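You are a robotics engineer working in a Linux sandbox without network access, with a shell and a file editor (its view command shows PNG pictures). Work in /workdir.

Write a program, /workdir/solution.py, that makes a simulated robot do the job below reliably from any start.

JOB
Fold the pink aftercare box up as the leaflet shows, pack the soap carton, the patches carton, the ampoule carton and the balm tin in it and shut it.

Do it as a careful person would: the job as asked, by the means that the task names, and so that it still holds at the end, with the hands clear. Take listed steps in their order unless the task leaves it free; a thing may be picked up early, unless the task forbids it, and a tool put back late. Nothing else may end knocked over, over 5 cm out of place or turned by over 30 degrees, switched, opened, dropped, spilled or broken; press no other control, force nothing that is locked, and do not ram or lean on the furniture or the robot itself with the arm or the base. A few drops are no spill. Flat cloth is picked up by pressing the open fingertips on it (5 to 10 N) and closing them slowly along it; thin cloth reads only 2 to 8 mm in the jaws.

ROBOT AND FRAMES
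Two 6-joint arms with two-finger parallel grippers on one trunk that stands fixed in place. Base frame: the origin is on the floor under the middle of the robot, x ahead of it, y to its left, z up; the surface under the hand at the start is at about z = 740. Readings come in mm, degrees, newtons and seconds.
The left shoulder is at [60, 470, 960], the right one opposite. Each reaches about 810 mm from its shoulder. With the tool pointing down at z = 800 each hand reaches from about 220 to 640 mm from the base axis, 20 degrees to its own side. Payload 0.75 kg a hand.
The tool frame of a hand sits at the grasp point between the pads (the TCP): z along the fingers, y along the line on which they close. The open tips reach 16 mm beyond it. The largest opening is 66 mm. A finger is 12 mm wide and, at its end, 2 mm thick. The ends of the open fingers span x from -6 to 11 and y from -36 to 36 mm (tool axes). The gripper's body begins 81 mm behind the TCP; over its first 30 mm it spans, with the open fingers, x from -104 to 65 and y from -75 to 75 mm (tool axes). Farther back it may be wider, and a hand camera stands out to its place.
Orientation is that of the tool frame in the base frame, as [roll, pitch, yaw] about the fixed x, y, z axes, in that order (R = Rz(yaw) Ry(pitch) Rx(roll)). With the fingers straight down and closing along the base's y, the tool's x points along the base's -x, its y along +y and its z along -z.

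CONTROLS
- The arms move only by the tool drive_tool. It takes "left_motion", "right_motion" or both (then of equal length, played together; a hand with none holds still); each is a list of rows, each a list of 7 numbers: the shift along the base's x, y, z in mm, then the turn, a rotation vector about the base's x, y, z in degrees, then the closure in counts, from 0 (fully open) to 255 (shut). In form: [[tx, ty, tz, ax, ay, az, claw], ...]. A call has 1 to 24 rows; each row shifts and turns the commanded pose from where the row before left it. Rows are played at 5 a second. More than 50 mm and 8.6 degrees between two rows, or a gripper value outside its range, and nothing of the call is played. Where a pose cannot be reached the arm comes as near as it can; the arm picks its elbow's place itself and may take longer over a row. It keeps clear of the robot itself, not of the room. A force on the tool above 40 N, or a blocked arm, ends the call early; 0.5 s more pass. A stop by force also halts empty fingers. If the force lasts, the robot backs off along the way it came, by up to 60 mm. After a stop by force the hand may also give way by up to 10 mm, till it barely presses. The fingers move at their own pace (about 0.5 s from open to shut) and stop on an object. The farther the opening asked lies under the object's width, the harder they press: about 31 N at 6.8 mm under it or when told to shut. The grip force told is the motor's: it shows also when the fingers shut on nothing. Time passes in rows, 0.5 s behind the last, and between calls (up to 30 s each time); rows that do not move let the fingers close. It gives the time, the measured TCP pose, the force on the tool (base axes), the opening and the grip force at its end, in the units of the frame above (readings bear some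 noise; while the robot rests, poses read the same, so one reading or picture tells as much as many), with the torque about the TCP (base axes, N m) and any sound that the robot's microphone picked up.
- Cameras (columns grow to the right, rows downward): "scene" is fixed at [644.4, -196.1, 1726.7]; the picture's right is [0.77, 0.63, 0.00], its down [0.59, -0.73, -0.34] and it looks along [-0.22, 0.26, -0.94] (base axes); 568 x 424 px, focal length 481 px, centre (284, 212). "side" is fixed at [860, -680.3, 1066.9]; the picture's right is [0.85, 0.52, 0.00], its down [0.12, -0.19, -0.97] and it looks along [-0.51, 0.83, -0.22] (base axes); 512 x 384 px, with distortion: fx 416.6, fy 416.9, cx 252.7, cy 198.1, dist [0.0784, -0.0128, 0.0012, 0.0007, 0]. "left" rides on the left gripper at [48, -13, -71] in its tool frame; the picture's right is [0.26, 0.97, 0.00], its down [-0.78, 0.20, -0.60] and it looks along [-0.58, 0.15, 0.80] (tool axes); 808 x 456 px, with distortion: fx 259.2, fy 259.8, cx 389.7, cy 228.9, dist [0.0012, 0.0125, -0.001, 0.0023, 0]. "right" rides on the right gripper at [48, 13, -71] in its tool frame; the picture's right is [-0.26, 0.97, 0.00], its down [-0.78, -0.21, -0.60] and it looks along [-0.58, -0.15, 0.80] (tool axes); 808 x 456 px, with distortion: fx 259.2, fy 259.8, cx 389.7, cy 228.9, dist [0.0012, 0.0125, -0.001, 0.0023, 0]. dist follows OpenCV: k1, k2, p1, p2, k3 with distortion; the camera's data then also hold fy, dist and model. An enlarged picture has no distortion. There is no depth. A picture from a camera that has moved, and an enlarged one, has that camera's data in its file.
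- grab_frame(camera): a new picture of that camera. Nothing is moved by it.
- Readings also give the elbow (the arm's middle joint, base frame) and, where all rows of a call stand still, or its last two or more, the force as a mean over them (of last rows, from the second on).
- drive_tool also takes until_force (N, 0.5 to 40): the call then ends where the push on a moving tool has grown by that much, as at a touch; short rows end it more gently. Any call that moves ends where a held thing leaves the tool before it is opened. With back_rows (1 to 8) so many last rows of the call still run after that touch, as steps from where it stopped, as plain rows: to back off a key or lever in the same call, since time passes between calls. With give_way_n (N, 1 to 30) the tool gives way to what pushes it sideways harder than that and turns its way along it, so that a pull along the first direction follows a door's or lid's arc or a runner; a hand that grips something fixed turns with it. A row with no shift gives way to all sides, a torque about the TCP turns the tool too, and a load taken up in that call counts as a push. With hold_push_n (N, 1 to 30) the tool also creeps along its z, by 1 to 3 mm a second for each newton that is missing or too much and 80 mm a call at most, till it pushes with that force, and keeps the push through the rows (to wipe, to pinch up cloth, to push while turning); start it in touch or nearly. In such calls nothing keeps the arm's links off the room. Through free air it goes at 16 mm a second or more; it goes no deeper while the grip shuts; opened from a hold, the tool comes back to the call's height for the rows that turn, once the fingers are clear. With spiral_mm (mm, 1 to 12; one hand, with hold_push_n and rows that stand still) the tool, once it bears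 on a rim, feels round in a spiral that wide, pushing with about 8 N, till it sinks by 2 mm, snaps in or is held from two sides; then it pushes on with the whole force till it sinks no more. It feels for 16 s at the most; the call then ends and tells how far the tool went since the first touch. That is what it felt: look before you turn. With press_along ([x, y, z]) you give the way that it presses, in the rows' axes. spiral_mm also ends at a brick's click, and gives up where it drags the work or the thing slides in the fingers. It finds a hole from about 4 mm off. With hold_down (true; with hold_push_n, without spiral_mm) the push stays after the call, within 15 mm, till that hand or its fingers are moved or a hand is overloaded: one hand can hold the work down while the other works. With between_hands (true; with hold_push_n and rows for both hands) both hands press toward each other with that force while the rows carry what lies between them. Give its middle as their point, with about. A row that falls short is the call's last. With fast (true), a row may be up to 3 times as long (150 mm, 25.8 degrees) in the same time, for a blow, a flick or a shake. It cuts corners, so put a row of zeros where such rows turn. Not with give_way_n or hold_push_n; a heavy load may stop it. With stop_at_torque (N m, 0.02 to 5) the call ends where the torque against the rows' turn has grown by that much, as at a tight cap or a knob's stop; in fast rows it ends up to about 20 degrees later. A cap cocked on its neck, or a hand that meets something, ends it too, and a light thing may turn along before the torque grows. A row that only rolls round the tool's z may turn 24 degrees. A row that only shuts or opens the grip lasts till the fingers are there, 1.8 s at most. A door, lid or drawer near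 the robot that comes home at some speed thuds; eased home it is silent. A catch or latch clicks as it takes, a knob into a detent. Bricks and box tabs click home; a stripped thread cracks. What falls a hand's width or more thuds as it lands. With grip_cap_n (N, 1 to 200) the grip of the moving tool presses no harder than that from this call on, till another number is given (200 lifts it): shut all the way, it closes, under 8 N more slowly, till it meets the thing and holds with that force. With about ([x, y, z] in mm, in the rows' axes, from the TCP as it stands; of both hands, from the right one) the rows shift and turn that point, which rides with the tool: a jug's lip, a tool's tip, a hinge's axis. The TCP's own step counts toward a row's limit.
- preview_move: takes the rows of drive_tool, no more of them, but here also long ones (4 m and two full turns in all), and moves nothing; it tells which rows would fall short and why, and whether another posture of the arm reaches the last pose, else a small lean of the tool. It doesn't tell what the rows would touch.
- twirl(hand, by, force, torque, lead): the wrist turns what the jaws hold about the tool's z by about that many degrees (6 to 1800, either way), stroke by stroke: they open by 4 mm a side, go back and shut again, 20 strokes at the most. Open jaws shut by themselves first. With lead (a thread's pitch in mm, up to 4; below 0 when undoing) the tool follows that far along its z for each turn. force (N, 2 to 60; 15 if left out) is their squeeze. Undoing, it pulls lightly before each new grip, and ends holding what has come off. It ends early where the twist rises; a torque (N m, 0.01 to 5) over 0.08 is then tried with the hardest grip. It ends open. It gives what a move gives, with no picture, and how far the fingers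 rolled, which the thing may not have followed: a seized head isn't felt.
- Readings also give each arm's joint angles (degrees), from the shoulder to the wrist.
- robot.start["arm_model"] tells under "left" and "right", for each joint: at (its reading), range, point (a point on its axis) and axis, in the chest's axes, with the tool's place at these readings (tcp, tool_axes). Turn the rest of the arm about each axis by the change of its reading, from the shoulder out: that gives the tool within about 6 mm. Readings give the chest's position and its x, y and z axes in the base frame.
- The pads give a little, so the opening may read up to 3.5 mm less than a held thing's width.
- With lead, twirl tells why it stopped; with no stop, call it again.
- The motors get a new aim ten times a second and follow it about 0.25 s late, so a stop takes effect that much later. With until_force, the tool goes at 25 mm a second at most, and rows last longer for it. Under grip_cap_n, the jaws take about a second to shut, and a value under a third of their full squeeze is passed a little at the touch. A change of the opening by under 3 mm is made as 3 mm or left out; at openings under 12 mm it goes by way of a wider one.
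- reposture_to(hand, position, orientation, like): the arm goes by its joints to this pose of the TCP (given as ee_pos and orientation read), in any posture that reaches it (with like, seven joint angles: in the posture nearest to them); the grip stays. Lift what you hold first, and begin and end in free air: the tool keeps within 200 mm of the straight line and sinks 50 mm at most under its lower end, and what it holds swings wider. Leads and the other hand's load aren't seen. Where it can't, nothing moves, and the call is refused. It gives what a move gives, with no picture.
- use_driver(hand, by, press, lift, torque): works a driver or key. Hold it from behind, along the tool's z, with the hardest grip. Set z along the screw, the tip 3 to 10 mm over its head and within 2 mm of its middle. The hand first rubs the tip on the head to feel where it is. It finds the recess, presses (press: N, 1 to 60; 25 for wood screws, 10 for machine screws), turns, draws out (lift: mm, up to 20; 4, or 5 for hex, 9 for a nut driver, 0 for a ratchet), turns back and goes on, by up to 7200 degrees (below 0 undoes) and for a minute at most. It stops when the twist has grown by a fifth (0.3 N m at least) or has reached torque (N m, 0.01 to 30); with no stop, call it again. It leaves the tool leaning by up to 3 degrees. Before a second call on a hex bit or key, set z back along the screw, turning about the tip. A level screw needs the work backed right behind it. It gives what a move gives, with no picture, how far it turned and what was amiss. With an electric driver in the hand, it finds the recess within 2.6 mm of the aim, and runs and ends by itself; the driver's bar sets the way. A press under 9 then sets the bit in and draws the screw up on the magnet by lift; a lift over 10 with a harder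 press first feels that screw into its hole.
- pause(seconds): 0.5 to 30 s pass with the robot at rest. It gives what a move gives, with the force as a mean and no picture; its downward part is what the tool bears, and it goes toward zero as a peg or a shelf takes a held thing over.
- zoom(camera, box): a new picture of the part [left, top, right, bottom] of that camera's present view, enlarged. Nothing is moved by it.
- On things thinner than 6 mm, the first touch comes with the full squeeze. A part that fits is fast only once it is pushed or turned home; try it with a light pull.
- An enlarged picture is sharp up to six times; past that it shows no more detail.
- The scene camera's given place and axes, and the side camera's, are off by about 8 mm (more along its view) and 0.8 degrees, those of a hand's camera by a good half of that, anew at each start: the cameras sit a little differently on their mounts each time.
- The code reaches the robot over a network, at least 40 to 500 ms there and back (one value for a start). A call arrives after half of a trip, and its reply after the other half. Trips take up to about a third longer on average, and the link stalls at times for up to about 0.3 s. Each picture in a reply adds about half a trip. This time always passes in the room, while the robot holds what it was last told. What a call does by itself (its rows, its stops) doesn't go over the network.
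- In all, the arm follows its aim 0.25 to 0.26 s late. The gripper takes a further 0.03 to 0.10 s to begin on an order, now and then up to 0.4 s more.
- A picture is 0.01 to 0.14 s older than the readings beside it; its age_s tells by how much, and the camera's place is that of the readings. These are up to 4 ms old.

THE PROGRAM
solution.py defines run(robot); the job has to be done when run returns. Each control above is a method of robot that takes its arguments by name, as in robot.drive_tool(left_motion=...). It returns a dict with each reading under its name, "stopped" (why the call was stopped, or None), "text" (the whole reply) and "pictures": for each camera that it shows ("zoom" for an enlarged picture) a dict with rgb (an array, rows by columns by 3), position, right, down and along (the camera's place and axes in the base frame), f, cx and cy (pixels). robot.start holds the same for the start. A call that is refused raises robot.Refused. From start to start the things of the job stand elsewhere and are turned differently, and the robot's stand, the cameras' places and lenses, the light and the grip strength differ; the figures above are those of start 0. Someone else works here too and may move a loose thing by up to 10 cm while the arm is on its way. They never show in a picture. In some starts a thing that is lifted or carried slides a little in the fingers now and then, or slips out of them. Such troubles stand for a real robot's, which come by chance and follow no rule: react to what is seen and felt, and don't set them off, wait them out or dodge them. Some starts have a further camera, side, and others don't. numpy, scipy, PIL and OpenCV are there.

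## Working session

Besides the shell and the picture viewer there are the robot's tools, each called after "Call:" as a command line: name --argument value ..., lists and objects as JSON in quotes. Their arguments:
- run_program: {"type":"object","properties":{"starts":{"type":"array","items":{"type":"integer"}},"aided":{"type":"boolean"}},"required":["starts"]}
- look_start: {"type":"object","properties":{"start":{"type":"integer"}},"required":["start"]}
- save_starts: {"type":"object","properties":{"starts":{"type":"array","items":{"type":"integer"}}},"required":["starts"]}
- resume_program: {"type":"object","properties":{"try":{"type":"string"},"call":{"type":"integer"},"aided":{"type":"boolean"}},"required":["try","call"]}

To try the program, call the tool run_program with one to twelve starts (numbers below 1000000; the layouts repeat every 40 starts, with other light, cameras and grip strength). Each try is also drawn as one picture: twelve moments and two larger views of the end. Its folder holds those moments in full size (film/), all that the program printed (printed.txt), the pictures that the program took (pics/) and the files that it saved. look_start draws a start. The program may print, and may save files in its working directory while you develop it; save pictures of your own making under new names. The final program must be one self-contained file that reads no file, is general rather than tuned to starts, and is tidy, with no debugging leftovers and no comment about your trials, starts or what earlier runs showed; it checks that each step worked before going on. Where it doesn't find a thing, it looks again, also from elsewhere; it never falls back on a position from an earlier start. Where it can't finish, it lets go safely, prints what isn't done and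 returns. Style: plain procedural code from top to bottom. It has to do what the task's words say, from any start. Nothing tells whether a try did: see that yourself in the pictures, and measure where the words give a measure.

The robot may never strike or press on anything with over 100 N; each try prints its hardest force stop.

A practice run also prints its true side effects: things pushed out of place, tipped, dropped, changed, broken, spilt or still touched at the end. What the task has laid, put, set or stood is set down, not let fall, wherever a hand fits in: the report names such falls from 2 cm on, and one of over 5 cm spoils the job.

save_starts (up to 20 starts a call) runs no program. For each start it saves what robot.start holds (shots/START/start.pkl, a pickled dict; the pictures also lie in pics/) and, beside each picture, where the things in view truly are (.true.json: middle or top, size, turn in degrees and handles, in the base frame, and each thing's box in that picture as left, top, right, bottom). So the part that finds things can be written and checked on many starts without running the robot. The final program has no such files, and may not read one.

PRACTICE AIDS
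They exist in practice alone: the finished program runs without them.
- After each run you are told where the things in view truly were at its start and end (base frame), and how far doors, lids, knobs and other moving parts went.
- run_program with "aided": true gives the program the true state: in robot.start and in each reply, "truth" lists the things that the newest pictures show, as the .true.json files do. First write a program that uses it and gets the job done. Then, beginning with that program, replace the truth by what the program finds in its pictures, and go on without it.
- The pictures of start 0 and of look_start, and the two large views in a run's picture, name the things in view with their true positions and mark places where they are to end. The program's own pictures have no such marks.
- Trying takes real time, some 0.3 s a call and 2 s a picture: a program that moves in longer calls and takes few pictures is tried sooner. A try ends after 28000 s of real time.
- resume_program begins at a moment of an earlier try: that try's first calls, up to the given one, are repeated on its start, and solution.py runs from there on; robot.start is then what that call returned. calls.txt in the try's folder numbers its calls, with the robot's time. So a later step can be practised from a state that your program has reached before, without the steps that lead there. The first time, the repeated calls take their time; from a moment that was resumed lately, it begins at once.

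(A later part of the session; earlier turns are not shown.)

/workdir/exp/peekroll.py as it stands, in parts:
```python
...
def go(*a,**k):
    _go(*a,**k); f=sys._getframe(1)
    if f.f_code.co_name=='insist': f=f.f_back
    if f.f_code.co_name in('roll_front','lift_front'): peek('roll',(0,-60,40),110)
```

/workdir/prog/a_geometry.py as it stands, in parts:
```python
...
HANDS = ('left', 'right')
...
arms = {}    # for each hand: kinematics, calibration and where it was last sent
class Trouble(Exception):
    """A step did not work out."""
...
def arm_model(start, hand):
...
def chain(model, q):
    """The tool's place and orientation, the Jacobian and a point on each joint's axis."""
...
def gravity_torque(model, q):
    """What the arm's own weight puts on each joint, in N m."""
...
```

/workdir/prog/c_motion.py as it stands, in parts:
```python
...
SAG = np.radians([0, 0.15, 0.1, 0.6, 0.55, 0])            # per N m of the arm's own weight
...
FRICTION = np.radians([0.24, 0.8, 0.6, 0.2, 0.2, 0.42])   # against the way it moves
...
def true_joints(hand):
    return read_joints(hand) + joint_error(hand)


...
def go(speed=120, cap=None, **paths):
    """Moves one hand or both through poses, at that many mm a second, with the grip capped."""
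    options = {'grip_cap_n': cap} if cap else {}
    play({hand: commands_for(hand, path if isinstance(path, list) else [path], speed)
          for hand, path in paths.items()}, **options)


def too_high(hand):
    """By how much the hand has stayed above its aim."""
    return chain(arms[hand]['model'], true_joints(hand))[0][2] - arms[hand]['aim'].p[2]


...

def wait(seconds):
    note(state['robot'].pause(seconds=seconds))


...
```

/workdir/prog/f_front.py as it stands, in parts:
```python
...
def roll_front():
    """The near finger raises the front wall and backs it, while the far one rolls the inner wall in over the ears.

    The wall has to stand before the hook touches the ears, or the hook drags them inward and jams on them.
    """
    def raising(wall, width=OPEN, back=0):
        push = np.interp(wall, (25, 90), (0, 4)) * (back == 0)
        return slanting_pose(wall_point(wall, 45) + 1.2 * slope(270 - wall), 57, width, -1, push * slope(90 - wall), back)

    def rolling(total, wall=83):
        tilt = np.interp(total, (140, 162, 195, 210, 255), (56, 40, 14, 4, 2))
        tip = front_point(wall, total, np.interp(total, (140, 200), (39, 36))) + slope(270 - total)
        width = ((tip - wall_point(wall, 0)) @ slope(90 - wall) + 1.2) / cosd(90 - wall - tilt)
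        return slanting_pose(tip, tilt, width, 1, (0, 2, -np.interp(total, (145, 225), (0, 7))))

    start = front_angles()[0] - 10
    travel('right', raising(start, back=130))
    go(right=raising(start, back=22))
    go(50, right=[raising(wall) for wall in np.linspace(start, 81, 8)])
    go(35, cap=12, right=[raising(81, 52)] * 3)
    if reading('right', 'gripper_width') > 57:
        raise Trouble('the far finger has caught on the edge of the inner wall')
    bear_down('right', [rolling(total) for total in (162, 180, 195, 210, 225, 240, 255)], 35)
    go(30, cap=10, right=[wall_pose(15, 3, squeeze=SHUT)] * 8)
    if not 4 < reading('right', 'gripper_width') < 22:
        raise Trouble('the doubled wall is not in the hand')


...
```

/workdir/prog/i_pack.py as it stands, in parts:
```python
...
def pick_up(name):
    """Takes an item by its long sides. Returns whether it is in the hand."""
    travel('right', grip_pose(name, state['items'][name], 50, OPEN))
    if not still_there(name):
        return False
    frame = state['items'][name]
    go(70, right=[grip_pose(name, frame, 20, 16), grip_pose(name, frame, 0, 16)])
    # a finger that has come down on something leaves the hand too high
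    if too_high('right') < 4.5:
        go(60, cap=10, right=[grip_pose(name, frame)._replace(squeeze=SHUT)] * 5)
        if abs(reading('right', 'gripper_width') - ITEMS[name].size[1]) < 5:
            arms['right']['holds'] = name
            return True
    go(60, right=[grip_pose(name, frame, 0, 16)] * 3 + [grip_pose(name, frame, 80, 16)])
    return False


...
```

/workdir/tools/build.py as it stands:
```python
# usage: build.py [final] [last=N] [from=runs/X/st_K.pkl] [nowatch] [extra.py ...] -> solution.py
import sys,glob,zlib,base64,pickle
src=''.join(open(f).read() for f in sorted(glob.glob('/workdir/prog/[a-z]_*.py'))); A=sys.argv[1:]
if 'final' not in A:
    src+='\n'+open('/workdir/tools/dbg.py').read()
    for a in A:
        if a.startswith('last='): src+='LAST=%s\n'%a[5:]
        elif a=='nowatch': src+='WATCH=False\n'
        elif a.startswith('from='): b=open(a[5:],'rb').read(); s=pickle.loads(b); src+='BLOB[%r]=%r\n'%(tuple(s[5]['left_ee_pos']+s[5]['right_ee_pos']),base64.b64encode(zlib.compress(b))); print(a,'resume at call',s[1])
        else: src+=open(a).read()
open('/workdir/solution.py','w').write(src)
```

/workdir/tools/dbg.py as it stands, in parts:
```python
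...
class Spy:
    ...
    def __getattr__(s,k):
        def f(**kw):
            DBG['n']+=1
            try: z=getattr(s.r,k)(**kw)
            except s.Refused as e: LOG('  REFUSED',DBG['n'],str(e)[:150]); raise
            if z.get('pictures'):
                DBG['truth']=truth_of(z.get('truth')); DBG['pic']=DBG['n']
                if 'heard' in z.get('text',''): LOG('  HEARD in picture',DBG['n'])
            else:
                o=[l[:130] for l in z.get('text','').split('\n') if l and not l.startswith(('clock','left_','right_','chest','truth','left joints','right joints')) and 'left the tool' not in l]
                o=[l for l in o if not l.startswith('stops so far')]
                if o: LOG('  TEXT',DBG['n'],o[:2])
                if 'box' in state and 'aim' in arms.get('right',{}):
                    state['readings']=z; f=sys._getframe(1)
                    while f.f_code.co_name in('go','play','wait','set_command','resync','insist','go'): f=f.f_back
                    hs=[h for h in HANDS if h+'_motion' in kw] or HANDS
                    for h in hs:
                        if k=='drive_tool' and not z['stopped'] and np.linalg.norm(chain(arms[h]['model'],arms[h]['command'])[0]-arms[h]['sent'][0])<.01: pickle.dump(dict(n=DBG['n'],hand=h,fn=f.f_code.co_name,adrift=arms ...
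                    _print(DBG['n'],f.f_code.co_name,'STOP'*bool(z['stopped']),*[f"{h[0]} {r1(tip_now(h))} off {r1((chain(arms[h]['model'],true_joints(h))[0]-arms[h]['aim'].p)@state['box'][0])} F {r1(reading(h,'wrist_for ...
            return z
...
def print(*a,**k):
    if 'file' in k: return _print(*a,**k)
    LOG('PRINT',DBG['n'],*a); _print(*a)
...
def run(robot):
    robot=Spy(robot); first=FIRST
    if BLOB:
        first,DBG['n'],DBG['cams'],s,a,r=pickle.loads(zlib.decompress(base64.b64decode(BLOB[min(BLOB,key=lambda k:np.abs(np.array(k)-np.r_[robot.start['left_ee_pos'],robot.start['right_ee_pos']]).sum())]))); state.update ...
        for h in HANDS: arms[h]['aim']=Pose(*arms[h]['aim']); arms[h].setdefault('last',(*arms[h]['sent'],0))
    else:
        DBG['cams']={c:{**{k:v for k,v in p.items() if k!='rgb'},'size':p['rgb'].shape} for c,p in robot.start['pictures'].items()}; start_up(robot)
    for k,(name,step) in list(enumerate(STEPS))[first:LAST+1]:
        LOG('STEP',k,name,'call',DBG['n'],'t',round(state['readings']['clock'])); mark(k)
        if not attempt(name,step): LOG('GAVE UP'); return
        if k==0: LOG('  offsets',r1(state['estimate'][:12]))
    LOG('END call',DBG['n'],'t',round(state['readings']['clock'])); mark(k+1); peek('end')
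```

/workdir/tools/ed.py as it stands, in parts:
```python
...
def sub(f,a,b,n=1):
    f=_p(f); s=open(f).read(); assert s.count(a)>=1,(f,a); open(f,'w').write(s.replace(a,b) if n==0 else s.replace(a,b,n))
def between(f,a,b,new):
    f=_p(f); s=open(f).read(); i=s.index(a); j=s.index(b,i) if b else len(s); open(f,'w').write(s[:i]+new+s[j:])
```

```bash
cd /workdir && grep -hE "bend_panel.*(ls1[2-9][0-9]|rs1[2-9][0-9])" -A2 runs/05[5-9]*/log.txt | grep -vE "^--" | cut -c1-170 | head -90; ls runs | head -60 | tr '\n' ' '
```

```text
   ~ bend_panel 122 ls122 [376.0, 164.0, -30.0, 0.0]
  TEXT 123 ["left joints allow a turn about the tool's z of: [100.0, -250.0]"]
  TEXT 124 ["left joints allow a turn about the tool's z of: [100.0, -250.0]"]
   ~ bend_panel 168 ls138 lbe-7 lfe-7 [376.0, 164.0, -30.0, 0.0]
  TEXT 169 ["left joints allow a turn about the tool's z of: [90.0, -250.0]"]
  TEXT 170 ["left joints allow a turn about the tool's z of: [100.0, -250.0]"]
   ~ bend_panel 108 ls134 [387.0, 169.0, -31.0, 0.0]
   bend_panel 110 left side 35.8 138.0 ->  
 look 113 fold_flat l   185/0.99/0.5 [388.0, 159.0, -31.0] err [-2.0, -8.0, -0.0] nudge 0.1 ls=77(78)
   ~ bend_panel 191 rs122 ls77 [368.0, 173.0, -33.0, 0.0]
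   bend_panel 193 right side 23.4 121.9 ->  
 look 196 fold_flat l   112/1.00/2.0 [366.0, 166.0, -33.0] err [-0.0, -9.0, -0.0] nudge 0.1 rs=69(67)
   ~ bend_panel 204 rs136 rfe-3 rbe-3 ls77 [365.0, 175.0, -33.0, 0.0]
   bend_panel 206 right side 35.8 138.0 ->  
 look 209 fold_flat l   116/1.00/1.9 [365.0, 167.0, -33.0] err [-1.0, -8.0, -0.0] nudge 0.1 rs=81(80)
   ~ bend_panel 118 ls135 lbe-3 lfe-3 [369.0, 156.0, -37.0, 0.0]
   bend_panel 120 left side 35.8 138.0 ->  
 look 123 fold_flat l   187/0.99/0.6 [380.0, 163.0, -36.0] err [8.0, 9.0, 1.0] nudge 0.2 ls=78(78)
   ~ bend_panel 175 rs121 ls78 [370.0, 165.0, -36.0, 0.0]
   bend_panel 177 right side 21.1 117.2 ->  
 look 180 fold_flat l   113/1.00/2.0 [380.0, 172.0, -35.0] err [10.0, 7.0, 1.0] nudge 0.1 rs=72(71)
   ~ bend_panel 188 rs139 rfe-8 rbe-8 ls78 [370.0, 165.0, -36.0, 0.0]
   bend_panel 191 right side 35.8 138.0 ->  
 look 194 fold_flat l   116/1.00/1.9 [379.0, 173.0, -34.0] err [9.0, 8.0, 2.0] nudge 0.1 rs=83(82)
   ~ bend_panel 121 ls135 lbe-3 lfe-3 [377.0, 166.0, -30.0, 0.0]
   bend_panel 123 left side 35.8 138.0 ->  
 look 126 fold_flat l   188/0.98/0.6 [379.0, 163.0, -30.0] err [1.0, -2.0, -0.0] nudge 0.2 ls=79(79)
   ~ bend_panel 178 rs128 ls79 [371.0, 170.0, -29.0, 0.0]
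   bend_panel 180 right side 24.9 124.9 ->  
 look 183 fold_flat l   118/1.00/1.9 [374.0, 170.0, -29.0] err [3.0, -1.0, -0.0] nudge 0.1 rs=74(72)
   ~ bend_panel 190 rs140 rfe-10 rbe-10 ls79 [371.0, 171.0, -29.0, 0.0]
   bend_panel 192 right side 35.8 138.0 ->  
 look 195 fold_flat l   117/1.00/2.0 [373.0, 169.0, -29.0] err [2.0, -2.0, -0.0] nudge 0.1 rs=84(82)
   ~ bend_panel 107 ls133 [389.0, 156.0, -29.0, 0.0]
   bend_panel 109 left side 35.8 138.0 ->  
 look 113 slide_blank l   107/1.00/1.2 [387.0, 155.0, -29.0] err [-4.0, -0.0, -0.0] nudge 0.1 
   ~ bend_panel 204 rs138 rfe-6 rbe-6 ls78 [368.0, 156.0, -31.0, 0.0]
   bend_panel 206 right side 29.5 133.9 ->  
 look 209 fold_flat l   121/1.00/1.9 [368.0, 156.0, -32.0] err [-1.0, -0.0, -1.0] nudge 0.1 rs=82(80)
   ~ bend_panel 148 ls141 lbe-14 lfe-14 [382.0, 158.0, -30.0, 0.0]
   bend_panel 150 left side 38.1 149.7 ->  
 look 153 fold_flat l   201/0.96/0.5 [379.0, 154.0, -30.0] err [-6.0, -3.0, 0.0] nudge 0.2 ls=84(83)
   ~ bend_panel 161 ls142 lbe-18 lfe-18 [384.0, 157.0, -30.0, 0.0]
   bend_panel 163 left side 52.6 149.7 ->  
 look 166 fold_flat l   177/0.86/0.6 [387.0, 152.0, -30.0] err [-3.0, -1.0, 0.0] nudge 0.2 ls=85(85) lfe=-0(-6) lbe=-1(-6)
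   ~ bend_panel 229 rs135 ls84 lfe-6 lbe-6 [369.0, 160.0, -29.0, 0.0]
   bend_panel 232 right side 32.6 140.3 ->  
 look 235 fold_flat l   117/1.00/2.0 [361.0, 161.0, -29.0] err [-4.0, -1.0, -0.0] nudge 0.1 rs=77(77) lfe=-0(-6) lbe=-1(-6)
   ~ bend_panel 244 rs147 rfe-28 rbe-28 ls84 lfe-6 lbe-6 [364.0, 163.0, -29.0, 0.0]
   bend_panel 247 right side 46.7 149.7 ->  
 look 250 fold_flat l   94/0.78/2.3 [360.0, 162.0, -29.0] err [-3.0, -1.0, -0.0] nudge 0.1 rs=87(87) lfe=-0(-6) rfe=-1(-12) lbe=-1(-6) rbe=0(-12)
   ~ bend_panel 136 ls143 lbe-18 lfe-18 [380.0, 166.0, -36.0, 0.0]
   bend_panel 138 left side 39.1 149.7 ->  
 look 141 fold_flat l   165/0.88/0.6 [381.0, 163.0, -35.0] err [-1.0, -2.0, 1.0] nudge 0.2 ls=84(84) lfe=0(-6) lbe=-0(-6)
   ~ bend_panel 149 ls145 lbe-24 lfe-24 [382.0, 165.0, -36.0, 0.0]
   bend_panel 151 left side 52.6 149.7 ->  
 look 154 fold_flat l   166/0.87/0.6 [385.0, 161.0, -35.0] err [-1.0, -1.0, 1.0] nudge 0.2 ls=86(86) lfe=0(-10) lbe=-0(-10)
   ~ bend_panel 231 rs147 rfe-28 rbe-28 ls86 lfe-10 lbe-10 [367.0, 160.0, -33.0, 0.0]
   bend_panel 233 right side 38.6 149.7 ->  
 look 236 fold_flat l   91/0.81/3.1 [365.0, 159.0, -32.0] err [-2.0, -2.0, 1.0] nudge 0.1 rs=87(86) lfe=0(-10) rfe=0(-12) lbe=-0(-10) rbe=0(-12)
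   ~ bend_panel 122 ls142 lbe-17 lfe-17 [372.0, 161.0, -38.0, 0.0]
   bend_panel 124 left side 39.5 149.7 ->  
 look 127 fold_flat l   184/0.90/0.5 [374.0, 164.0, -38.0] err [-1.0, 5.0, 0.0] nudge 0.4 ls=83(84)
   ~ bend_panel 135 ls145 lbe-24 lfe-24 [375.0, 158.0, -38.0, 0.0]
   bend_panel 137 left side 52.2 149.7 ->  
 look 140 fold_flat l   178/0.87/0.6 [378.0, 161.0, -38.0] err [-0.0, 5.0, 0.0] nudge 0.3 ls=86(86) lfe=-1(-9) lbe=-1(-9)
   ~ bend_panel 190 rs126 ls86 lfe-9 lbe-9 [380.0, 161.0, -38.0, 0.0]
   bend_panel 192 right side 23.1 121.1 ->  
 look 195 fold_flat l   115/1.00/1.9 [379.0, 164.0, -37.0] err [-1.0, 3.0, 1.0] nudge 0.1 rs=74(73) lfe=-1(-9) lbe=-1(-9)
   ~ bend_panel 204 rs145 rfe-25 rbe-25 ls86 lfe-9 lbe-9 [379.0, 162.0, -38.0, 0.0]
   bend_panel 207 right side 44.1 149.7 ->  
 look 210 fold_flat l   95/0.79/2.3 [378.0, 166.0, -37.0] err [-0.0, 3.0, 1.0] nudge 0.1 rs=86(86) lfe=-1(-9) rfe=-0(-11) lbe=-1(-9) rbe=0(-11)
   ~ bend_panel 132 ls141 lbe-14 lfe-14 [372.0, 156.0, -35.0, 0.0]
   bend_panel 134 left side 39.4 149.7 ->  
 look 137 fold_flat l   190/0.99/0.5 [384.0, 163.0, -34.0] err [9.0, 9.0, 1.0] nudge 0.2 ls=83(83)
   ~ bend_panel 145 ls146 lbe-26 lfe-27 [375.0, 154.0, -35.0, 0.0]
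   bend_panel 147 left side 52.1 149.7 ->  
 look 150 fold_flat l   173/0.86/0.6 [388.0, 161.0, -34.0] err [9.0, 10.0, 1.0] nudge 0.3 ls=86(87) lfe=-0(-11) lbe=-0(-11)
   ~ bend_panel 213 rs125 ls86 lfe-11 lbe-11 [359.0, 156.0, -33.0, 0.0]
   bend_panel 215 right side 23.9 122.9 ->  
 look 218 fold_flat l   115/1.00/2.0 [368.0, 164.0, -32.0] err [9.0, 7.0, 1.0] nudge 0.0 rs=73(73) lfe=-0(-11) lbe=-0(-11)
   ~ bend_panel 226 rs146 rfe-27 rbe-27 ls86 lfe-11 lbe-11 [359.0, 157.0, -33.0, 0.0]
   bend_panel 228 right side 43.4 149.7 ->  
 look 231 fold_flat l   90/0.80/2.5 [367.0, 165.0, -32.0] err [9.0, 7.0, 1.0] nudge 0.1 rs=86(86) lfe=-0(-11) rfe=0(-12) lbe=-0(-11) rbe=0(-12)
   ~ bend_panel 109 ls141 lbe-12 lfe-12 [384.0, 156.0, -29.0, 0.0]
   bend_panel 111 left side 39.0 149.7 ->  
 look 114 fold_flat l   194/0.98/0.6 [384.0, 154.0, -29.0] err [-2.0, -1.0, -0.0] nudge 0.2 ls=83(83)
   ~ bend_panel 122 ls144 lbe-21 lfe-21 [387.0, 154.0, -29.0, 0.0]
   bend_panel 124 left side 52.0 149.7 ->  
 look 127 fold_flat l   173/0.87/0.6 [389.0, 152.0, -29.0] err [-2.0, -0.0, -0.0] nudge 0.2 ls=85(85) lfe=-0(-8) lbe=-1(-8)
003_start4 004_start5 005_start5 006_start0 006_start4 006_start5 007_start0 007_start4 007_start5 008_start0 009_start0 010_start5 011_start5 012_start5 013_start5 014_start5 015_start5 016_start5 017_start5 018_start5 019_start5 020_start5 021_start5 022_start5 023_start5 024_start5 025_start5 026_start5 027_start5 028_start5 029_start5 030_start5 031_start5 032_start5 033_start5 034_start5 035_start5 036_start5 037_start5 038_start5 039_start5 040_start5 041_start5 042_start5 043_start5 044_start5 045_start5 046_start5 047_start5 048_start5 049_start5 050_start5 051_start5 052_start5 053_start5 054_start1 054_start2 054_start3 054_start5 054_start6 
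```

```bash
cd /workdir && for r in 056_start0 056_start3 056_start5 056_start6 057_start0 057_start11 057_start17 057_start22 057_start3 057_start6; do echo "== $r"; awk '/STEP 4/{p=1} /STEP 5/{p=0} p' runs/$r/log.txt | grep -E "~|PRINT|heard" | head -9 | cut -c1-120; done
```

```text
== 056_start0
   ~ catch_edge 263 iw33 wt20 rfe77 lfe78 rs76 ls72 [379.0, 105.0, -33.0, 0.0]
   ~ catch_edge 276 iw60 wt14 rfe77 lfe78 rs76 ls72 [382.0, 107.0, -32.0, 0.0]
   ~ raise_front 294 ls72 rfe77 lfe78 rs76 wt8 iw32 [386.0, 104.0, -32.0, 0.0]
PRINT 298 Could not roll the front wall in: the front wall does not come up
   ~ raise_front 322 iw74 wt23 ls72 fw71 rfe91 lfe98 rs75 [385.0, 104.0, -33.0, 0.0]
   ~ roll_front 330 wt18 iw72 fw88 ls76 rfe111 lfe116 rs77 [385.0, 104.0, -33.0, 0.0]
   ~ press_tabs_home 342 iw93 wt16 fw91 lfe123 rfe99 ls92 rs84 [385.0, 104.0, -33.0, 0.0]
   ~ roll_front 365 wt13 iw81 fw89 rfe103 ls79 lfe116 rs79 [392.0, 97.0, -33.0, 0.0]
   ~ press_tabs_home 377 iw120 fw90 wt60 lfe90 rfe90 ls88 rs88 [390.0, 98.0, -32.0, 0.0]
== 056_start3
PRINT 249 Could not roll the front wall in: stopped in row 7 (right hand): the force on the tool passed its limit at 40 
PRINT 266 Could not roll the front wall in: stopped in row 9 (right hand): the force on the tool passed its limit at 40 
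PRINT 284 Could not roll the front wall in: stopped in row 5 (right hand): the force on the tool passed its limit at 41 
== 056_start5
   ~ catch_edge 249 iw33 wt20 rfe78 lfe78 rs78 ls74 [373.0, 100.0, -32.0, 0.0]
   ~ raise_front 268 iw39 wt42 ls74 fw80 rfe90 lfe96 rs77 [372.0, 103.0, -30.0, 0.0]
   ~ roll_front 276 wt41 iw41 fw92 rfe108 ls78 lfe114 rs79 [373.0, 103.0, -30.0, 0.0]
   ~ press_tabs_home 288 fw90 iw101 wt79 lfe90 rfe90 ls89 rs89 [372.0, 101.0, -31.0, 0.0]
  TEXT 289 ['heard: click, click']
== 056_start6
   ~ catch_edge 263 iw29 wt23 rfe78 lfe77 rs76 ls74 [375.0, 99.0, -33.0, 0.0]
   ~ raise_front 282 iw29 wt29 ls74 fw94 rfe106 lfe106 rs75 [381.0, 99.0, -31.0, 0.0]
   ~ roll_front 290 wt40 iw32 fw97 ls76 rfe123 lfe121 rs75 [381.0, 99.0, -31.0, 0.0]
PRINT 292 Could not roll the front wall in: stopped in row 6 (right hand): the force on the tool passed its limit at 40 
PRINT 387 Could not roll the front wall in: the blank does not slide into place
PRINT 459 Could not roll the front wall in: the blank does not slide into place
== 057_start0
== 057_start11
== 057_start17
   ~ catch_edge 290 iw17 wt34 lfe79 rfe79 ls82 rs81 lbe-10 rbe-12 [377.0, 103.0, -34.0, 0.0]
== 057_start22
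   ~ catch_edge 306 iw39 wt17 rfe81 lfe80 rs81 ls82 rbe-10 lbe-9 [379.0, 102.0, -33.0, 0.0]
== 057_start3
   ~ catch_edge 316 iw17 wt36 rfe79 lfe77 rs82 ls82 rbe-12 [368.0, 95.0, -35.0, 0.0]
== 057_start6
   ~ catch_edge 290 iw17 wt34 rfe78 lfe79 rs80 ls80 rbe-8 lbe-8 [372.0, 105.0, -33.0, 0.0]
```

```bash
cd /workdir && for r in 057_start17 057_start22 057_start3 057_start6; do echo "== $r"; awk '/STEP 5/{p=1} /STEP 6/{p=0} p' runs/$r/log.txt | grep -E "~|PRINT|heard" | head -8 | cut -c1-120; done; echo; for r in 057_start0 057_start11 057_start17; do echo "== $r"; awk '/STEP 3/{p=1} /STEP 4/{p=0} p' runs/$r/log.txt | grep -E "~|PRINT|heard" | head -6 | cut -c1-120; done; for r in 4 7 8 9 12 13; do  awk '/STEP 3/{p=1} /STEP 4/{p=0} p' runs/059_start$r/log.txt | grep -E "~ fold_ear|PRINT|heard" | head -4 | cut -c1-120; done
```

```text
== 057_start17
   ~ rais 305 iw14 lbe-10 wt34 ls78 fw64 rfe83 lfe83 rs79 [383.0, 99.0, -34.0, 0.0]
   ~ rais 307 iw13 lbe-10 wt33 ls78 fw84 rfe88 lfe88 rs79 [383.0, 99.0, -34.0, 0.0]
   ~ rais 309 iw19 lbe-10 wt37 ls79 fw92 rfe99 lfe98 rs79 [384.0, 99.0, -34.0, 0.0]
   ~ rais 312 iw57 wt32 lbe-10 ls80 fw92 rfe98 lfe98 rs80 [384.0, 99.0, -34.0, 0.0]
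   ~ trouble 316 iw63 lbe-10 wt35 ls82 fw92 rfe98 lfe98 rs82 [384.0, 99.0, -34.0, 0.0]
== 057_start22
   ~ rais 321 iw31 lbe-10 wt17 ls78 fw69 rfe84 lfe84 rs80 [385.0, 98.0, -33.0, 0.0]
   ~ rais 323 iw31 lbe-10 wt17 ls78 fw87 rfe89 lfe89 rs80 [385.0, 98.0, -33.0, 0.0]
   ~ rais 325 iw38 lbe-10 wt26 ls78 fw93 rfe107 lfe105 rs80 [385.0, 98.0, -33.0, 0.0]
   ~ rais 327 iw39 lbe-10 wt37 ls79 fw93 rfe108 lfe106 rs80 [385.0, 98.0, -33.0, 0.0]
   ~ raise_front 332 iw40 lbe-10 wt49 ls82 fw93 rfe111 lfe111 rs82 [386.0, 99.0, -33.0, 0.0]
== 057_start3
   ~ rais 331 iw15 lbe-11 ls77 wt43 fw58 rfe82 lfe80 rs80 [377.0, 93.0, -34.0, 0.0]
   ~ rais 333 iw16 lbe-11 ls77 wt69 fw62 rfe83 lfe81 rs80 [377.0, 93.0, -34.0, 0.0]
   ~ rais 335 iw16 lbe-11 ls78 wt72 fw74 rfe93 lfe97 rs80 [377.0, 93.0, -34.0, 0.0]
   ~ rais 338 iw16 lbe-11 wt75 ls81 fw80 rfe102 lfe108 rs83 [377.0, 93.0, -34.0, 0.0]
   ~ trouble 341 iw16 lbe-11 wt75 ls81 fw80 rfe102 lfe108 rs83 [377.0, 93.0, -34.0, 0.0]
== 057_start6
   ~ rais 305 iw13 lbe-8 wt32 ls76 fw66 rfe83 lfe82 rs78 [378.0, 101.0, -34.0, 0.0]
   ~ rais 307 iw12 lbe-8 wt31 ls76 fw86 rfe89 lfe89 rs78 [378.0, 101.0, -34.0, 0.0]
   ~ rais 309 iw20 lbe-8 wt33 ls78 fw92 rfe99 lfe98 rs78 [378.0, 101.0, -34.0, 0.0]
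   ~ rais 314 iw29 lbe-8 wt46 ls80 fw93 rfe105 lfe106 rs80 [378.0, 101.0, -34.0, 0.0]
   ~ trouble 316 iw33 lbe-8 wt46 ls80 fw93 rfe106 lfe106 rs80 [378.0, 101.0, -34.0, 0.0]

== 057_start0
== 057_start11
   ~ fold_ear 286 rfe139 rs84 lbe-6 ls84 rbe-12 [383.0, 96.0, -33.0, 0.0]
   ~ fold_ear 297 lfe20 ls99 lbe-6 rs81 rbe-12 rfe81 [390.0, 104.0, -36.0, 0.0]
   ~ fold_ear 305 lfe75 lbe-6 ls92 rfe81 rs81 rbe-12 [401.0, 118.0, -40.0, 0.0]
   ~ trouble 311 lfe44 lbe-6 ls93 rs81 rbe-12 [401.0, 113.0, -37.0, 0.0]
== 057_start17
   ~ fold_ear 261 rfe135 rs81 lbe-10 ls86 rbe-12 [376.0, 104.0, -34.0, 0.0]
   ~ fold_ear 272 lfe135 ls82 lbe-10 rfe79 rbe-12 rs81 [376.0, 103.0, -34.0, 0.0]
   ~ fold_ear 233 rfe135 rs78 ls77 [377.0, 93.0, -33.0, 0.0]
   ~ fold_ear 244 lfe136 ls74 rfe78 rs78 [378.0, 93.0, -33.0, 0.0]
   ~ fold_ear 242 rfe135 rs77 ls78 [375.0, 106.0, -32.0, 0.0]
   ~ fold_ear 253 lfe132 ls76 rfe78 rs77 [375.0, 106.0, -32.0, 0.0]
   ~ fold_ear 223 rfe136 rs79 ls79 [390.0, 115.0, -32.0, 0.0]
   ~ fold_ear 234 lfe134 ls75 rfe80 rs79 [390.0, 115.0, -32.0, 0.0]
   ~ fold_ear 237 rfe140 rs79 ls80 [387.0, 94.0, -31.0, 0.0]
   ~ fold_ear 248 lfe132 ls77 rfe82 rs78 [387.0, 94.0, -31.0, 0.0]
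   ~ fold_ear 260 rfe137 rs72 ls76 [371.0, 105.0, -31.0, 0.0]
   ~ fold_ear 271 lfe138 ls71 rfe80 rs72 [371.0, 105.0, -31.0, 0.0]
   ~ fold_ear 209 rfe138 rs82 ls80 [372.0, 99.0, -33.0, 0.0]
   ~ fold_ear 220 lfe134 ls77 rfe80 rs80 [372.0, 99.0, -33.0, 0.0]
```

```bash
cd /workdir && cat > tools/servo.py <<'EOF'
# servo.py run.. : joint residuals (read - command) in free air against the servo model
import sys,glob,pickle,numpy as np
for f_ in sorted(glob.glob('/workdir/prog/[ac]_*.py')): exec(open(f_).read())
S=pickle.load(open('/workdir/shots/5/start.pkl','rb')); M={h:arm_model(S,h) for h in HANDS}
def load(run):
    out=[]; f=open(f'/workdir/runs/{run}/servo.pkl','rb')
    while True:
        try: out.append(pickle.load(f))
        except EOFError: return out
if __name__=='__main__':
  np.set_printoptions(precision=2,suppress=True,linewidth=200)
  for run in sys.argv[1:]:
    for d in load(run):
        if d['adrift'] or abs(d['load']).max()>0: continue
        g=gravity_torque(M[d['hand']],d['read']); e=np.degrees(d['read']-d['command']); r=e-np.degrees(SAG*g-FRICTION*d['way'])
        print(d['n'],d['hand'][0],d['fn'][:8].ljust(8),'res',r,'way',d['way'].round().astype(int),'g',g[1:5])
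EOF
python tools/servo.py 066_start12 067_start12 | head -60
```

```text
323 l travel   res [-0.09  0.09 -0.37 -0.23  0.33  0.35] way [-1 -1  1  1 -1  1] g [ 6.79  3.53 -0.2  -0.  ]
326 l pin      res [ 0.13  0.27  0.19  0.03 -0.18 -0.21] way [ 1  1  1  1 -1 -1] g [ 7.17  2.69 -0.16 -0.07]
328 r travel   res [ 0.03  0.98 -1.46  0.16  0.83 -0.43] way [ 1  1 -1 -1 -1  1] g [8.67 4.2  0.07 0.17]
331 r travel   res [ 0.35  0.36 -0.7  -1.43 -0.33  1.45] way [-1 -1  1  1 -1 -1] g [ 6.18  2.8  -0.25 -0.42]
332 r lift_fro res [ 0.44  0.39 -1.12 -1.39 -0.46  1.54] way [ 1  1 -1  1 -1 -1] g [ 7.5   2.73 -0.2  -0.46]
342 r lift_fro res [ 0.26  0.83 -0.89 -0.57  0.31  0.6 ] way [-1 -1  1 -1  1  1] g [ 6.12  3.03 -0.28 -0.38]
344 r travel   res [-0.02  1.17 -1.77  0.41  1.25 -0.54] way [ 1  1 -1 -1  1  1] g [8.74 4.21 0.06 0.16]
347 r travel   res [ 0.34  0.47 -1.12 -1.68 -0.35  1.6 ] way [-1 -1  1  1 -1 -1] g [ 6.58  2.7  -0.27 -0.51]
348 r roll_fro res [ 0.26  0.4  -1.35 -1.61 -0.69  1.29] way [ 1  1 -1  1 -1  0] g [ 7.98  2.85 -0.22 -0.52]
374 l let_go   res [ 0.    0.1  -0.27 -0.36  0.37  0.  ] way [ 1  1 -1 -1  1 -1] g [ 7.22  2.62 -0.15 -0.08]
374 r let_go   res [-0.04  0.7  -1.6  -0.03  1.27 -0.18] way [ 1  0 -1  1 -1 -1] g [ 9.73  4.17 -0.07  0.27]
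375 r let_go   res [ 0.02  1.41 -1.82  0.27  1.18 -0.49] way [-1 -1  1 -1  1 -1] g [ 9.3   4.25 -0.08  0.26]
376 r rise     res [-0.    1.36 -2.17  0.02  1.43 -0.4 ] way [-1 -1 -1 -1  1  1] g [ 9.25  4.38 -0.08  0.27]
377 l let_go   res [ 0.08 -0.04  0.05 -0.45  0.45  0.71] way [-1 -1  1 -1  1  1] g [ 6.82  2.96 -0.18 -0.06]
378 l rise     res [-0.22 -0.2  -0.17 -0.    0.07  0.1 ] way [-1 -1 -1 -1  1  1] g [ 6.5   3.63 -0.21  0.  ]
379 r travel   res [ 0.92  0.44 -0.41 -0.42  0.41  0.63] way [-1 -1  1 -1  1 -1] g [5.11 4.25 0.04 0.06]
380 l rise     res [-0.17 -0.1  -0.22  0.13  0.05 -0.07] way [-1 -1 -1 -1  1  1] g [ 6.43  3.76 -0.21  0.01]
382 l travel   res [ 0.01  0.26 -0.22 -0.04  0.08 -0.08] way [ 1  1 -1 -1  1 -1] g [7.35 4.29 0.01 0.03]
386 l travel   res [ 0.    0.24  0.12 -0.43  0.14  0.42] way [-1  1  1  1 -1  1] g [ 6.66  3.48 -0.19  0.  ]
389 l pin      res [ 0.2   0.13  0.39 -0.1  -0.26  0.31] way [ 1  1  1  1 -1 -1] g [ 7.06  2.65 -0.15 -0.07]
391 r travel   res [-0.02  1.38 -2.12  0.31  1.23 -0.56] way [ 1  1 -1 -1 -1  1] g [8.77 4.22 0.06 0.17]
394 r travel   res [ 0.27  0.66 -1.1  -1.39 -0.12  1.24] way [-1 -1  1  1 -1 -1] g [ 6.66  2.87 -0.29 -0.48]
395 r roll_fro res [ 0.21  0.84 -1.71 -1.85 -0.48  1.56] way [ 1  1 -1  1 -1  0] g [ 8.08  2.99 -0.24 -0.5 ]
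425 l let_go   res [ 0.04  0.17 -0.66 -0.84  0.5   0.72] way [ 1  1 -1 -1  1 -1] g [ 7.16  2.6  -0.15 -0.07]
425 r let_go   res [-0.05  1.78 -3.65  0.07  2.05 -0.73] way [ 1  1 -1  1 -1 -1] g [10.14  4.27  0.04  0.22]
426 r let_go   res [ 0.12  1.71 -2.56  0.38  1.67 -0.83] way [ 0 -1  1  1  1 -1] g [9.75 4.32 0.04 0.22]
427 r rise     res [ 0.16  1.64 -2.81  0.2   1.77 -0.56] way [ 0 -1 -1  0  1  0] g [9.7  4.42 0.04 0.22]
428 l let_go   res [ 0.02 -0.27  0.29 -0.19  0.1   0.45] way [-1 -1  1 -1  1  1] g [ 6.69  2.93 -0.17 -0.05]
429 l rise     res [-0.08 -0.08 -0.53 -0.43  0.14  0.72] way [-1 -1 -1 -1  1  1] g [ 6.4   3.62 -0.2   0.01]
323 l travel   res [-0.08  0.02 -0.16  0.05  0.1   0.05] way [-1 -1  1  1 -1  1] g [ 6.78  3.53 -0.2  -0.  ]
326 l pin      res [-0.02  0.12  0.18 -0.27 -0.16 -0.06] way [ 1  1  1  1 -1 -1] g [ 7.18  2.7  -0.16 -0.07]
328 r travel   res [ 0.02  1.05 -1.64  0.25  0.94 -0.35] way [ 1  1 -1 -1 -1  1] g [8.68 4.21 0.07 0.17]
331 r travel   res [ 0.44  0.18 -0.38 -0.47 -0.49  0.57] way [-1 -1  1  1 -1 -1] g [ 6.16  2.8  -0.25 -0.42]
332 r lift_fro res [ 0.55  0.38 -1.1  -1.27 -0.51  1.5 ] way [ 1  1 -1  1 -1 -1] g [ 7.51  2.73 -0.2  -0.46]
342 r lift_fro res [ 0.44  0.48 -0.61 -0.58 -0.07  0.81] way [-1 -1  1 -1  1  1] g [ 6.1   3.04 -0.28 -0.37]
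344 r travel   res [-0.17  1.02 -1.51  0.67  1.04 -0.77] way [ 1  1 -1 -1  1  1] g [8.74 4.21 0.06 0.16]
348 r travel   res [ 0.33  0.41 -0.88 -1.14 -0.53  1.19] way [-1 -1  1  1 -1 -1] g [ 6.57  2.7  -0.26 -0.51]
349 r roll_fro res [-0.02  0.5  -0.95 -1.37 -0.23  0.74] way [ 1  1 -1  1 -1  0] g [ 7.96  2.82 -0.22 -0.53]
364 l let_go   res [-0.04  0.1  -0.41 -0.11 -0.01 -0.4 ] way [ 1  1 -1 -1  1 -1] g [ 7.24  2.64 -0.15 -0.07]
364 r let_go   res [-0.08  1.57 -3.4   0.1   1.93 -0.51] way [ 1  1 -1  1 -1 -1] g [10.17  4.27  0.03  0.21]
365 r let_go   res [-0.14  1.51 -2.05  0.48  1.3  -0.91] way [-1 -1  1  1  1 -1] g [9.79 4.33 0.02 0.2 ]
366 r rise     res [-0.14  1.53 -2.03  0.23  0.81 -0.28] way [-1 -1 -1  0  1  1] g [9.75 4.41 0.02 0.21]
367 l let_go   res [ 0.04 -0.32  0.42  0.07  0.04 -0.01] way [-1 -1  1 -1  1  1] g [ 6.79  2.96 -0.18 -0.05]
368 l rise     res [ 0.03 -0.08 -0.26 -0.05 -0.    0.43] way [-1 -1 -1 -1  1  1] g [ 6.51  3.63 -0.2   0.  ]
369 r travel   res [ 0.67  1.07 -1.02 -0.36  0.47  0.37] way [-1 -1  1 -1  1 -1] g [5.18 4.25 0.04 0.06]
370 l rise     res [ 0.03 -0.15  0.04 -0.13 -0.47  0.39] way [-1 -1 -1 -1  1  1] g [ 6.42  3.76 -0.21  0.02]
372 l travel   res [-0.07  0.05  0.13  0.01 -0.14  0.11] way [ 1  1 -1 -1  1 -1] g [7.31 4.29 0.   0.03]
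376 l travel   res [ 0.1   0.23  0.23 -0.11 -0.1   0.23] way [-1  1  1  1 -1  1] g [ 6.56  3.46 -0.19 -0.  ]
379 l pin      res [ 0.32  0.17  0.1  -0.31 -0.15  0.28] way [ 1  1  1  1 -1 -1] g [ 7.01  2.63 -0.15 -0.07]
381 r travel   res [ 0.17  1.35 -2.15  0.12  1.28 -0.65] way [ 1  1 -1 -1 -1  1] g [8.92 4.25 0.06 0.17]
384 r travel   res [ 0.41  0.71 -0.9  -0.71 -0.28  0.46] way [-1 -1  1  1 -1 -1] g [ 6.8   2.93 -0.29 -0.48]
385 r roll_fro res [ 0.26  0.68 -1.47 -1.75 -0.47  1.59] way [ 1  1 -1  1 -1  1] g [ 8.21  3.08 -0.24 -0.48]
400 l let_go   res [-0.08  0.07 -0.34 -0.33  0.26 -0.25] way [ 1  1 -1 -1  1 -1] g [ 7.07  2.55 -0.15 -0.08]
400 r let_go   res [ -0.14   4.87 -10.29   0.05   5.8   -0.68] way [ 1  1 -1  1 -1 -1] g [10.88  4.36  0.06  0.08]
401 r let_go   res [ -0.     7.48 -15.05   0.38   7.66  -0.59] way [ 1 -1 -1  1  1 -1] g [10.8   4.31  0.06  0.08]
402 r rise     res [-0.05  4.94 -5.47  0.43  1.64 -0.65] way [ 1  1 -1  1  1 -1] g [10.78  4.3   0.06  0.07]
403 l let_go   res [ 0.03 -0.02  0.09 -0.13  0.05  0.4 ] way [-1 -1  1 -1  1  1] g [ 6.65  2.9  -0.17 -0.06]
404 l rise     res [-0.11 -0.29 -0.06 -0.06 -0.16  0.2 ] way [-1 -1 -1 -1  1  1] g [ 6.3   3.59 -0.2   0.  ]
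```

```bash
cd /workdir && grep reposture runs/067_start12/calls.txt | tr '\n' ';'; echo; grep STOP runs/059_start12/trace.txt runs/065_start12/trace.txt | cut -c1-120 | head; grep -E "^(24[0-9]|25[0-9]|26[0-9]|27[0-8]) " runs/059_start12/trace.txt | cut -c1-130
```

```text
1 1.4 s reposture_to;2 2.8 s reposture_to;189 363.7 s reposture_to;
runs/059_start12/trace.txt:186 end_pinch STOP l [88.0, 3.3, 19.3] off [-27.1, 3.3, 1.9] F [-0.0, 0.0, 1.0] w 43.8/66 g 1
240 travel  r [36.0, -92.2, 94.4] off [-4.0, 2.9, 1.0] F [2.0, -12.0, -0.0] w 0.0/0 g 26.0
241 slide_blank  l [-32.6, 200.8, 12.6] off [-2.6, 0.9, -1.9] F [1.0, -0.0, 2.0] w 36.2/0 g 0.0 r [36.1, -91.6, 13.6] off [-4.0, 3
242 slide_blank  l [-34.8, 201.4, 1.2] off [-4.7, 1.4, -1.3] F [-1.0, 2.0, 14.0] w 0.0/0 g 25.6 r [36.1, -91.9, 2.7] off [-4.0, 3.
243 slide_blank  l [9.8, 150.7, 1.3] off [-0.0, -1.8, -1.2] F [-6.0, 4.0, 10.0] w 0.0/0 g 25.9 r [77.7, -139.3, 1.8] off [-5.0, 2.
244 slide_blank  l [-30.0, 201.0, 94.4] off [-0.2, 1.0, 2.0] F [1.0, 1.0, -3.0] w 0.0/0 g 25.8 r [38.5, -92.0, 90.8] off [-1.6, 3.
245 travel  l [-27.7, 201.2, 131.7] off [2.1, 1.2, 1.8] F [1.0, -1.0, -3.0] w 65.6/66 g 0.1
246 look  l [-27.9, 201.3, 131.7] off [2.0, 1.2, 1.8] F [0.0, 0.0, -4.0] w 65.6/66 g 0.1 r [38.5, -92.2, 90.8] off [-1.6, 2.9, -1.
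248 travel  r [163.6, -348.0, 241.7] off [-1.8, 1.6, -2.3] F [2.0, 6.0, 0.0] w 66.0/66 g 0.0
249 travel  l [-7.0, 44.9, 110.9] off [-1.9, -0.1, -3.6] F [-0.0, -0.0, 2.0] w 65.6/66 g 0.0
250 look  l [-7.0, 44.8, 110.8] off [-2.0, -0.3, -3.7] F [-1.0, 0.0, 2.0] w 65.6/66 g 0.0 r [163.4, -348.6, 241.4] off [-1.9, 1.0,
252 pin  l [-8.1, 44.4, 15.8] off [-3.0, -0.6, -0.6] F [1.0, 0.0, 2.0] w 29.6/0 g 0.0
253 pin  l [-9.5, 43.7, 4.7] off [-4.3, -1.4, 0.3] F [-2.0, -0.0, 24.0] w 0.0/0 g 0.9
254 travel  r [51.1, -86.1, 123.1] off [-4.0, 3.8, -1.9] F [-0.0, -10.0, -0.0] w 66.0/66 g 0.0
255 look  l [-9.7, 43.7, 4.7] off [-4.4, -1.4, 0.3] F [-2.0, -0.0, 23.0] w 0.0/0 g 0.3 r [51.0, -84.9, 123.3] off [-4.1, 5.1, -1.7
257 fold_ear  r [89.2, -103.9, 12.4] off [-0.4, 1.7, -2.7] F [-0.0, -0.0, 2.0] w 30.4/30 g 0.0
258 fold_ear  r [38.8, -35.2, 11.9] off [4.2, 4.7, 1.4] F [1.0, -10.0, 3.0] w 30.4/30 g 0.0
259 fold_ear  l [-15.1, 41.6, 4.7] off [-4.4, -1.4, 0.3] F [-2.0, 0.0, 24.0] w 0.0/0 g 0.4 r [39.3, -34.7, 12.0] off [4.7, 5.3, 1.
261 fold_ear  r [41.4, -90.0, 84.6] off [1.7, 3.4, -0.4] F [1.0, 0.0, -3.0] w 30.4/30 g 0.0
262 travel  r [57.1, -86.3, 123.4] off [2.0, 3.7, -1.6] F [1.0, -10.0, -1.0] w 66.0/66 g 0.1
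263 look  l [-15.1, 41.6, 4.7] off [-4.4, -1.4, 0.3] F [-3.0, -0.0, 23.0] w 0.0/0 g 0.1 r [57.8, -86.3, 124.3] off [2.6, 3.7, -0.8
265 travel  r [-58.7, -87.8, 122.4] off [-3.9, 2.3, -2.6] F [2.0, -10.0, -0.0] w 66.0/66 g 0.0
266 look  l [-16.2, 40.4, 4.7] off [-4.5, -1.3, 0.3] F [-2.0, 0.0, 23.0] w 0.0/0 g 0.1 r [-58.6, -87.5, 122.6] off [-3.8, 2.5, -2.
268 fold_ear  r [-97.0, -102.3, 13.3] off [-2.2, 1.4, -1.4] F [-0.0, 2.0, 2.0] w 30.4/30 g 0.0
269 fold_ear  r [-40.0, -35.1, 15.7] off [-5.7, 4.8, 2.4] F [1.0, -9.0, 2.0] w 30.4/30 g 0.1
270 fold_ear  l [-12.3, 41.1, 4.6] off [-4.4, -1.2, 0.2] F [-3.0, 0.0, 24.0] w 0.0/0 g 0.2 r [-40.2, -35.0, 15.7] off [-5.9, 4.9, 
272 fold_ear  r [-41.0, -90.8, 82.9] off [-0.3, 4.2, -1.7] F [-0.0, 1.0, -3.0] w 30.4/30 g 0.0
273 travel  r [-55.7, -86.3, 124.9] off [-0.9, 3.7, -0.1] F [1.0, -11.0, 0.0] w 65.6/66 g 0.1
274 look  l [-12.3, 41.1, 4.7] off [-4.4, -1.2, 0.3] F [-2.0, -0.0, 24.0] w 0.0/0 g 0.0 r [-55.4, -86.4, 124.8] off [-0.6, 3.6, -0
276 travel  r [159.2, -348.6, 242.6] off [-1.3, 3.4, -1.4] F [2.0, 5.0, 1.0] w 65.6/66 g 0.0
277 unpin  l [-6.0, 38.1, 7.8] off [1.7, -2.7, 3.3] F [0.0, 0.0, -3.0] w 0.0/0 g 0.1
278 rise  l [-8.6, 37.8, 97.8] off [-0.8, -3.0, 2.8] F [0.0, -0.0, -3.0] w 0.0/0 g 0.1
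```

```bash
cd /workdir && cat > /tmp/e.py <<'EOF'
exec(open('/workdir/tools/ed.py').read())
between('c_motion.py','def too_high','def wait','''def off_aim(hand):
    return chain(arms[hand]['model'], true_joints(hand))[0] - arms[hand]['aim'].p


def bear_down(hand, path, speed, most=14):
    """Follows the path pose by pose, pushes the harder the more the hand has stayed behind, and waits for it."""
    extra = np.zeros(3)
    for target in path:
        for _ in range(12):
            go(speed, **{hand: [target._replace(load=target.load + np.r_[extra / 1000, 0, 0, 0])] * 3})
            off = off_aim(hand)
            extra = np.clip(extra - off * (0.15, 0.15, 0.4), (-4, -4, -most), (4, 4, 0))
            if off[2] < 3.5:
                break
        else:
            raise Trouble(f'the {hand} hand meets resistance')


''')
sub('i_pack.py',"if too_high('right') < 4.5:","if off_aim('right')[2] < 4.5:")
sub('f_front.py',"def rolling(total, wall=83):","def rolling(total, wall=85):")
sub('f_front.py',"np.linspace(start, 81, 8)","np.linspace(start, 84, 8)")
sub('f_front.py',"raising(81, 52)","raising(84, 52)")
sub('tools/dbg.py',"arms[h].setdefault('last',(*arms[h]['sent'],0))","arms[h].setdefault('last',(*arms[h]['sent'],0)); arms[h]['adrift']=True")
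sub('tools/dbg.py',"'insist','go')","'go')")
sub('exp/peekroll.py',"    if f.f_code.co_name=='insist': f=f.f_back\n","")
sub('exp/peekroll.py',"'roll_front','lift_front'","'roll_front','bear_down'")
EOF
python /tmp/e.py
python tools/build.py from=runs/065_start12/st_5.pkl last=5 exp/peekroll.py exp/two.py
```

```text
from=runs/065_start12/st_5.pkl resume at call 322
```

Call:
resume_program --try "065_start12" --call 322 --aided true

```text
start 12: the program ran to its end; ended at 832 s after 111 calls; force stops 0; side effects: none; picture: runs/068_start12/film.png
truly, at the start (base frame, mm): pink aftercare box middle [319.0, 168.0, 741.0], turned -21.0 degrees; soap carton middle [472.0, -82.0, 758.0], turned -58.0 degrees; pink aftercare box inside top [320.0, 170.0, 743.0], turned -21.0 degrees; patches carton middle [619.0, -107.0, 757.0], turned -58.0 degrees; ampoule carton middle [565.0, -23.0, 757.0], turned -58.0 degrees; balm tin middle [526.0, -166.0, 757.0], turned -58.0 degrees; pink aftercare box front wall middle [287.0, 82.0, 741.0], turned to -0.0 degrees (shut 90.0, open 0.0); pink aftercare box wall top middle [276.0, 55.0, 741.0], turned to -0.0 degrees (shut 90.0, open 0.0); pink aftercare box right side middle [424.0, 129.0, 741.0], turned to -0.0 degrees (shut 90.0, open 0.0); pink aftercare box right front ear middle [391.0, 42.0, 741.0], turned to -0.0 degrees (shut 90.0, open 0.0); pink aftercare box inner wall middle [266.0, 28.0, 741.0], turned to -0.0 degrees (shut 90.0, open 0.0); pink aftercare box back wall middle [352.0, 254.0, 741.0], turned to -0.0 degrees (shut 90.0, open 0.0); pink aftercare box left side middle [214.0, 207.0, 741.0], turned to -0.0 degrees (shut 90.0, open 0.0); pink aftercare box left front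 ear middle [182.0, 121.0, 741.0], turned to -0.0 degrees (shut 90.0, open 0.0); pink aftercare box right back ear middle [456.0, 214.0, 741.0], turned to 0.0 degrees (shut 90.0, open 0.0); pink aftercare box left back ear middle [246.0, 293.0, 741.0], turned to 0.0 degrees (shut 90.0, open 0.0)
truly, at the end (base frame, mm): pink aftercare box middle [371.0, 106.0, 742.0], turned -30.0 degrees; soap carton middle [472.0, -82.0, 758.0], turned -58.0 degrees; pink aftercare box inside top [372.0, 107.0, 743.0], turned -30.0 degrees; patches carton middle [619.0, -107.0, 757.0], turned -58.0 degrees; ampoule carton middle [565.0, -23.0, 757.0], turned -58.0 degrees; balm tin middle [526.0, -166.0, 757.0], turned -58.0 degrees; pink aftercare box wall top middle [339.0, 51.0, 793.0], turned to 88.6 degrees (shut 90.0, open 0.0); pink aftercare box left side middle [296.0, 149.0, 767.0], turned to 89.3 degrees (shut 90.0, open 0.0); pink aftercare box left back ear middle [342.0, 229.0, 767.0], turned to -0.0 degrees (shut 90.0, open 0.0); pink aftercare box front wall middle [337.0, 48.0, 767.0], turned to 89.4 degrees (shut 90.0, open 0.0); pink aftercare box inner wall middle [341.0, 54.0, 768.0], turned to 90.6 degrees (shut 90.0, open 0.0); pink aftercare box right front ear middle [389.0, 22.0, 767.0], turned to 89.6 degrees (shut 90.0, open 0.0); pink aftercare box left front ear middle [289.0, 80.0, 767.0], turned to 89.6 degrees (shut 90.0, open 0.0); pink aftercare box right side middle [446.0, 62.0, 767.0], turned to 89.3 degrees (shut 90.0, open 0.0); pink aftercare box back wall middle [417.0, 186.0, 742.0], turned to -0.0 degrees (shut 90.0, open 0.0); pink aftercare box left lid wing middle [375.0, 314.0, 742.0], turned to 0.1 degrees (shut 90.0, open 0.0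)
truly, parts that move: pink aftercare box front wall turns from 90 (shut) to 0 (open) degrees: -0 at the start, -0 to 94 on the way, 89.4 at the end; pink aftercare box wall top turns from 90 (shut) to 0 (open) degrees: -0 at the start, -0 to 89.7 on the way, 88.6 at the end; pink aftercare box right side turns from 90 (shut) to 0 (open) degrees: -0 at the start, -0 to 89.3 on the way, 89.3 at the end; pink aftercare box right front ear turns from 90 (shut) to 0 (open) degrees: -0 at the start, -0 to 105 on the way, 89.6 at the end; pink aftercare box inner wall turns from 90 (shut) to 0 (open) degrees: -0 at the start, -0 to 125.2 on the way, 90.6 at the end; pink aftercare box back wall turns from 90 (shut) to 0 (open) degrees: -0 at the start, -0.8 to 1.7 on the way, -0 at the end; pink aftercare box left side turns from 90 (shut) to 0 (open) degrees: -0 at the start, -0 to 89.3 on the way, 89.3 at the end; pink aftercare box left front ear turns from 90 (shut) to 0 (open) degrees: -0 at the start, -0 to 105.5 on the way, 89.6 at the end
```

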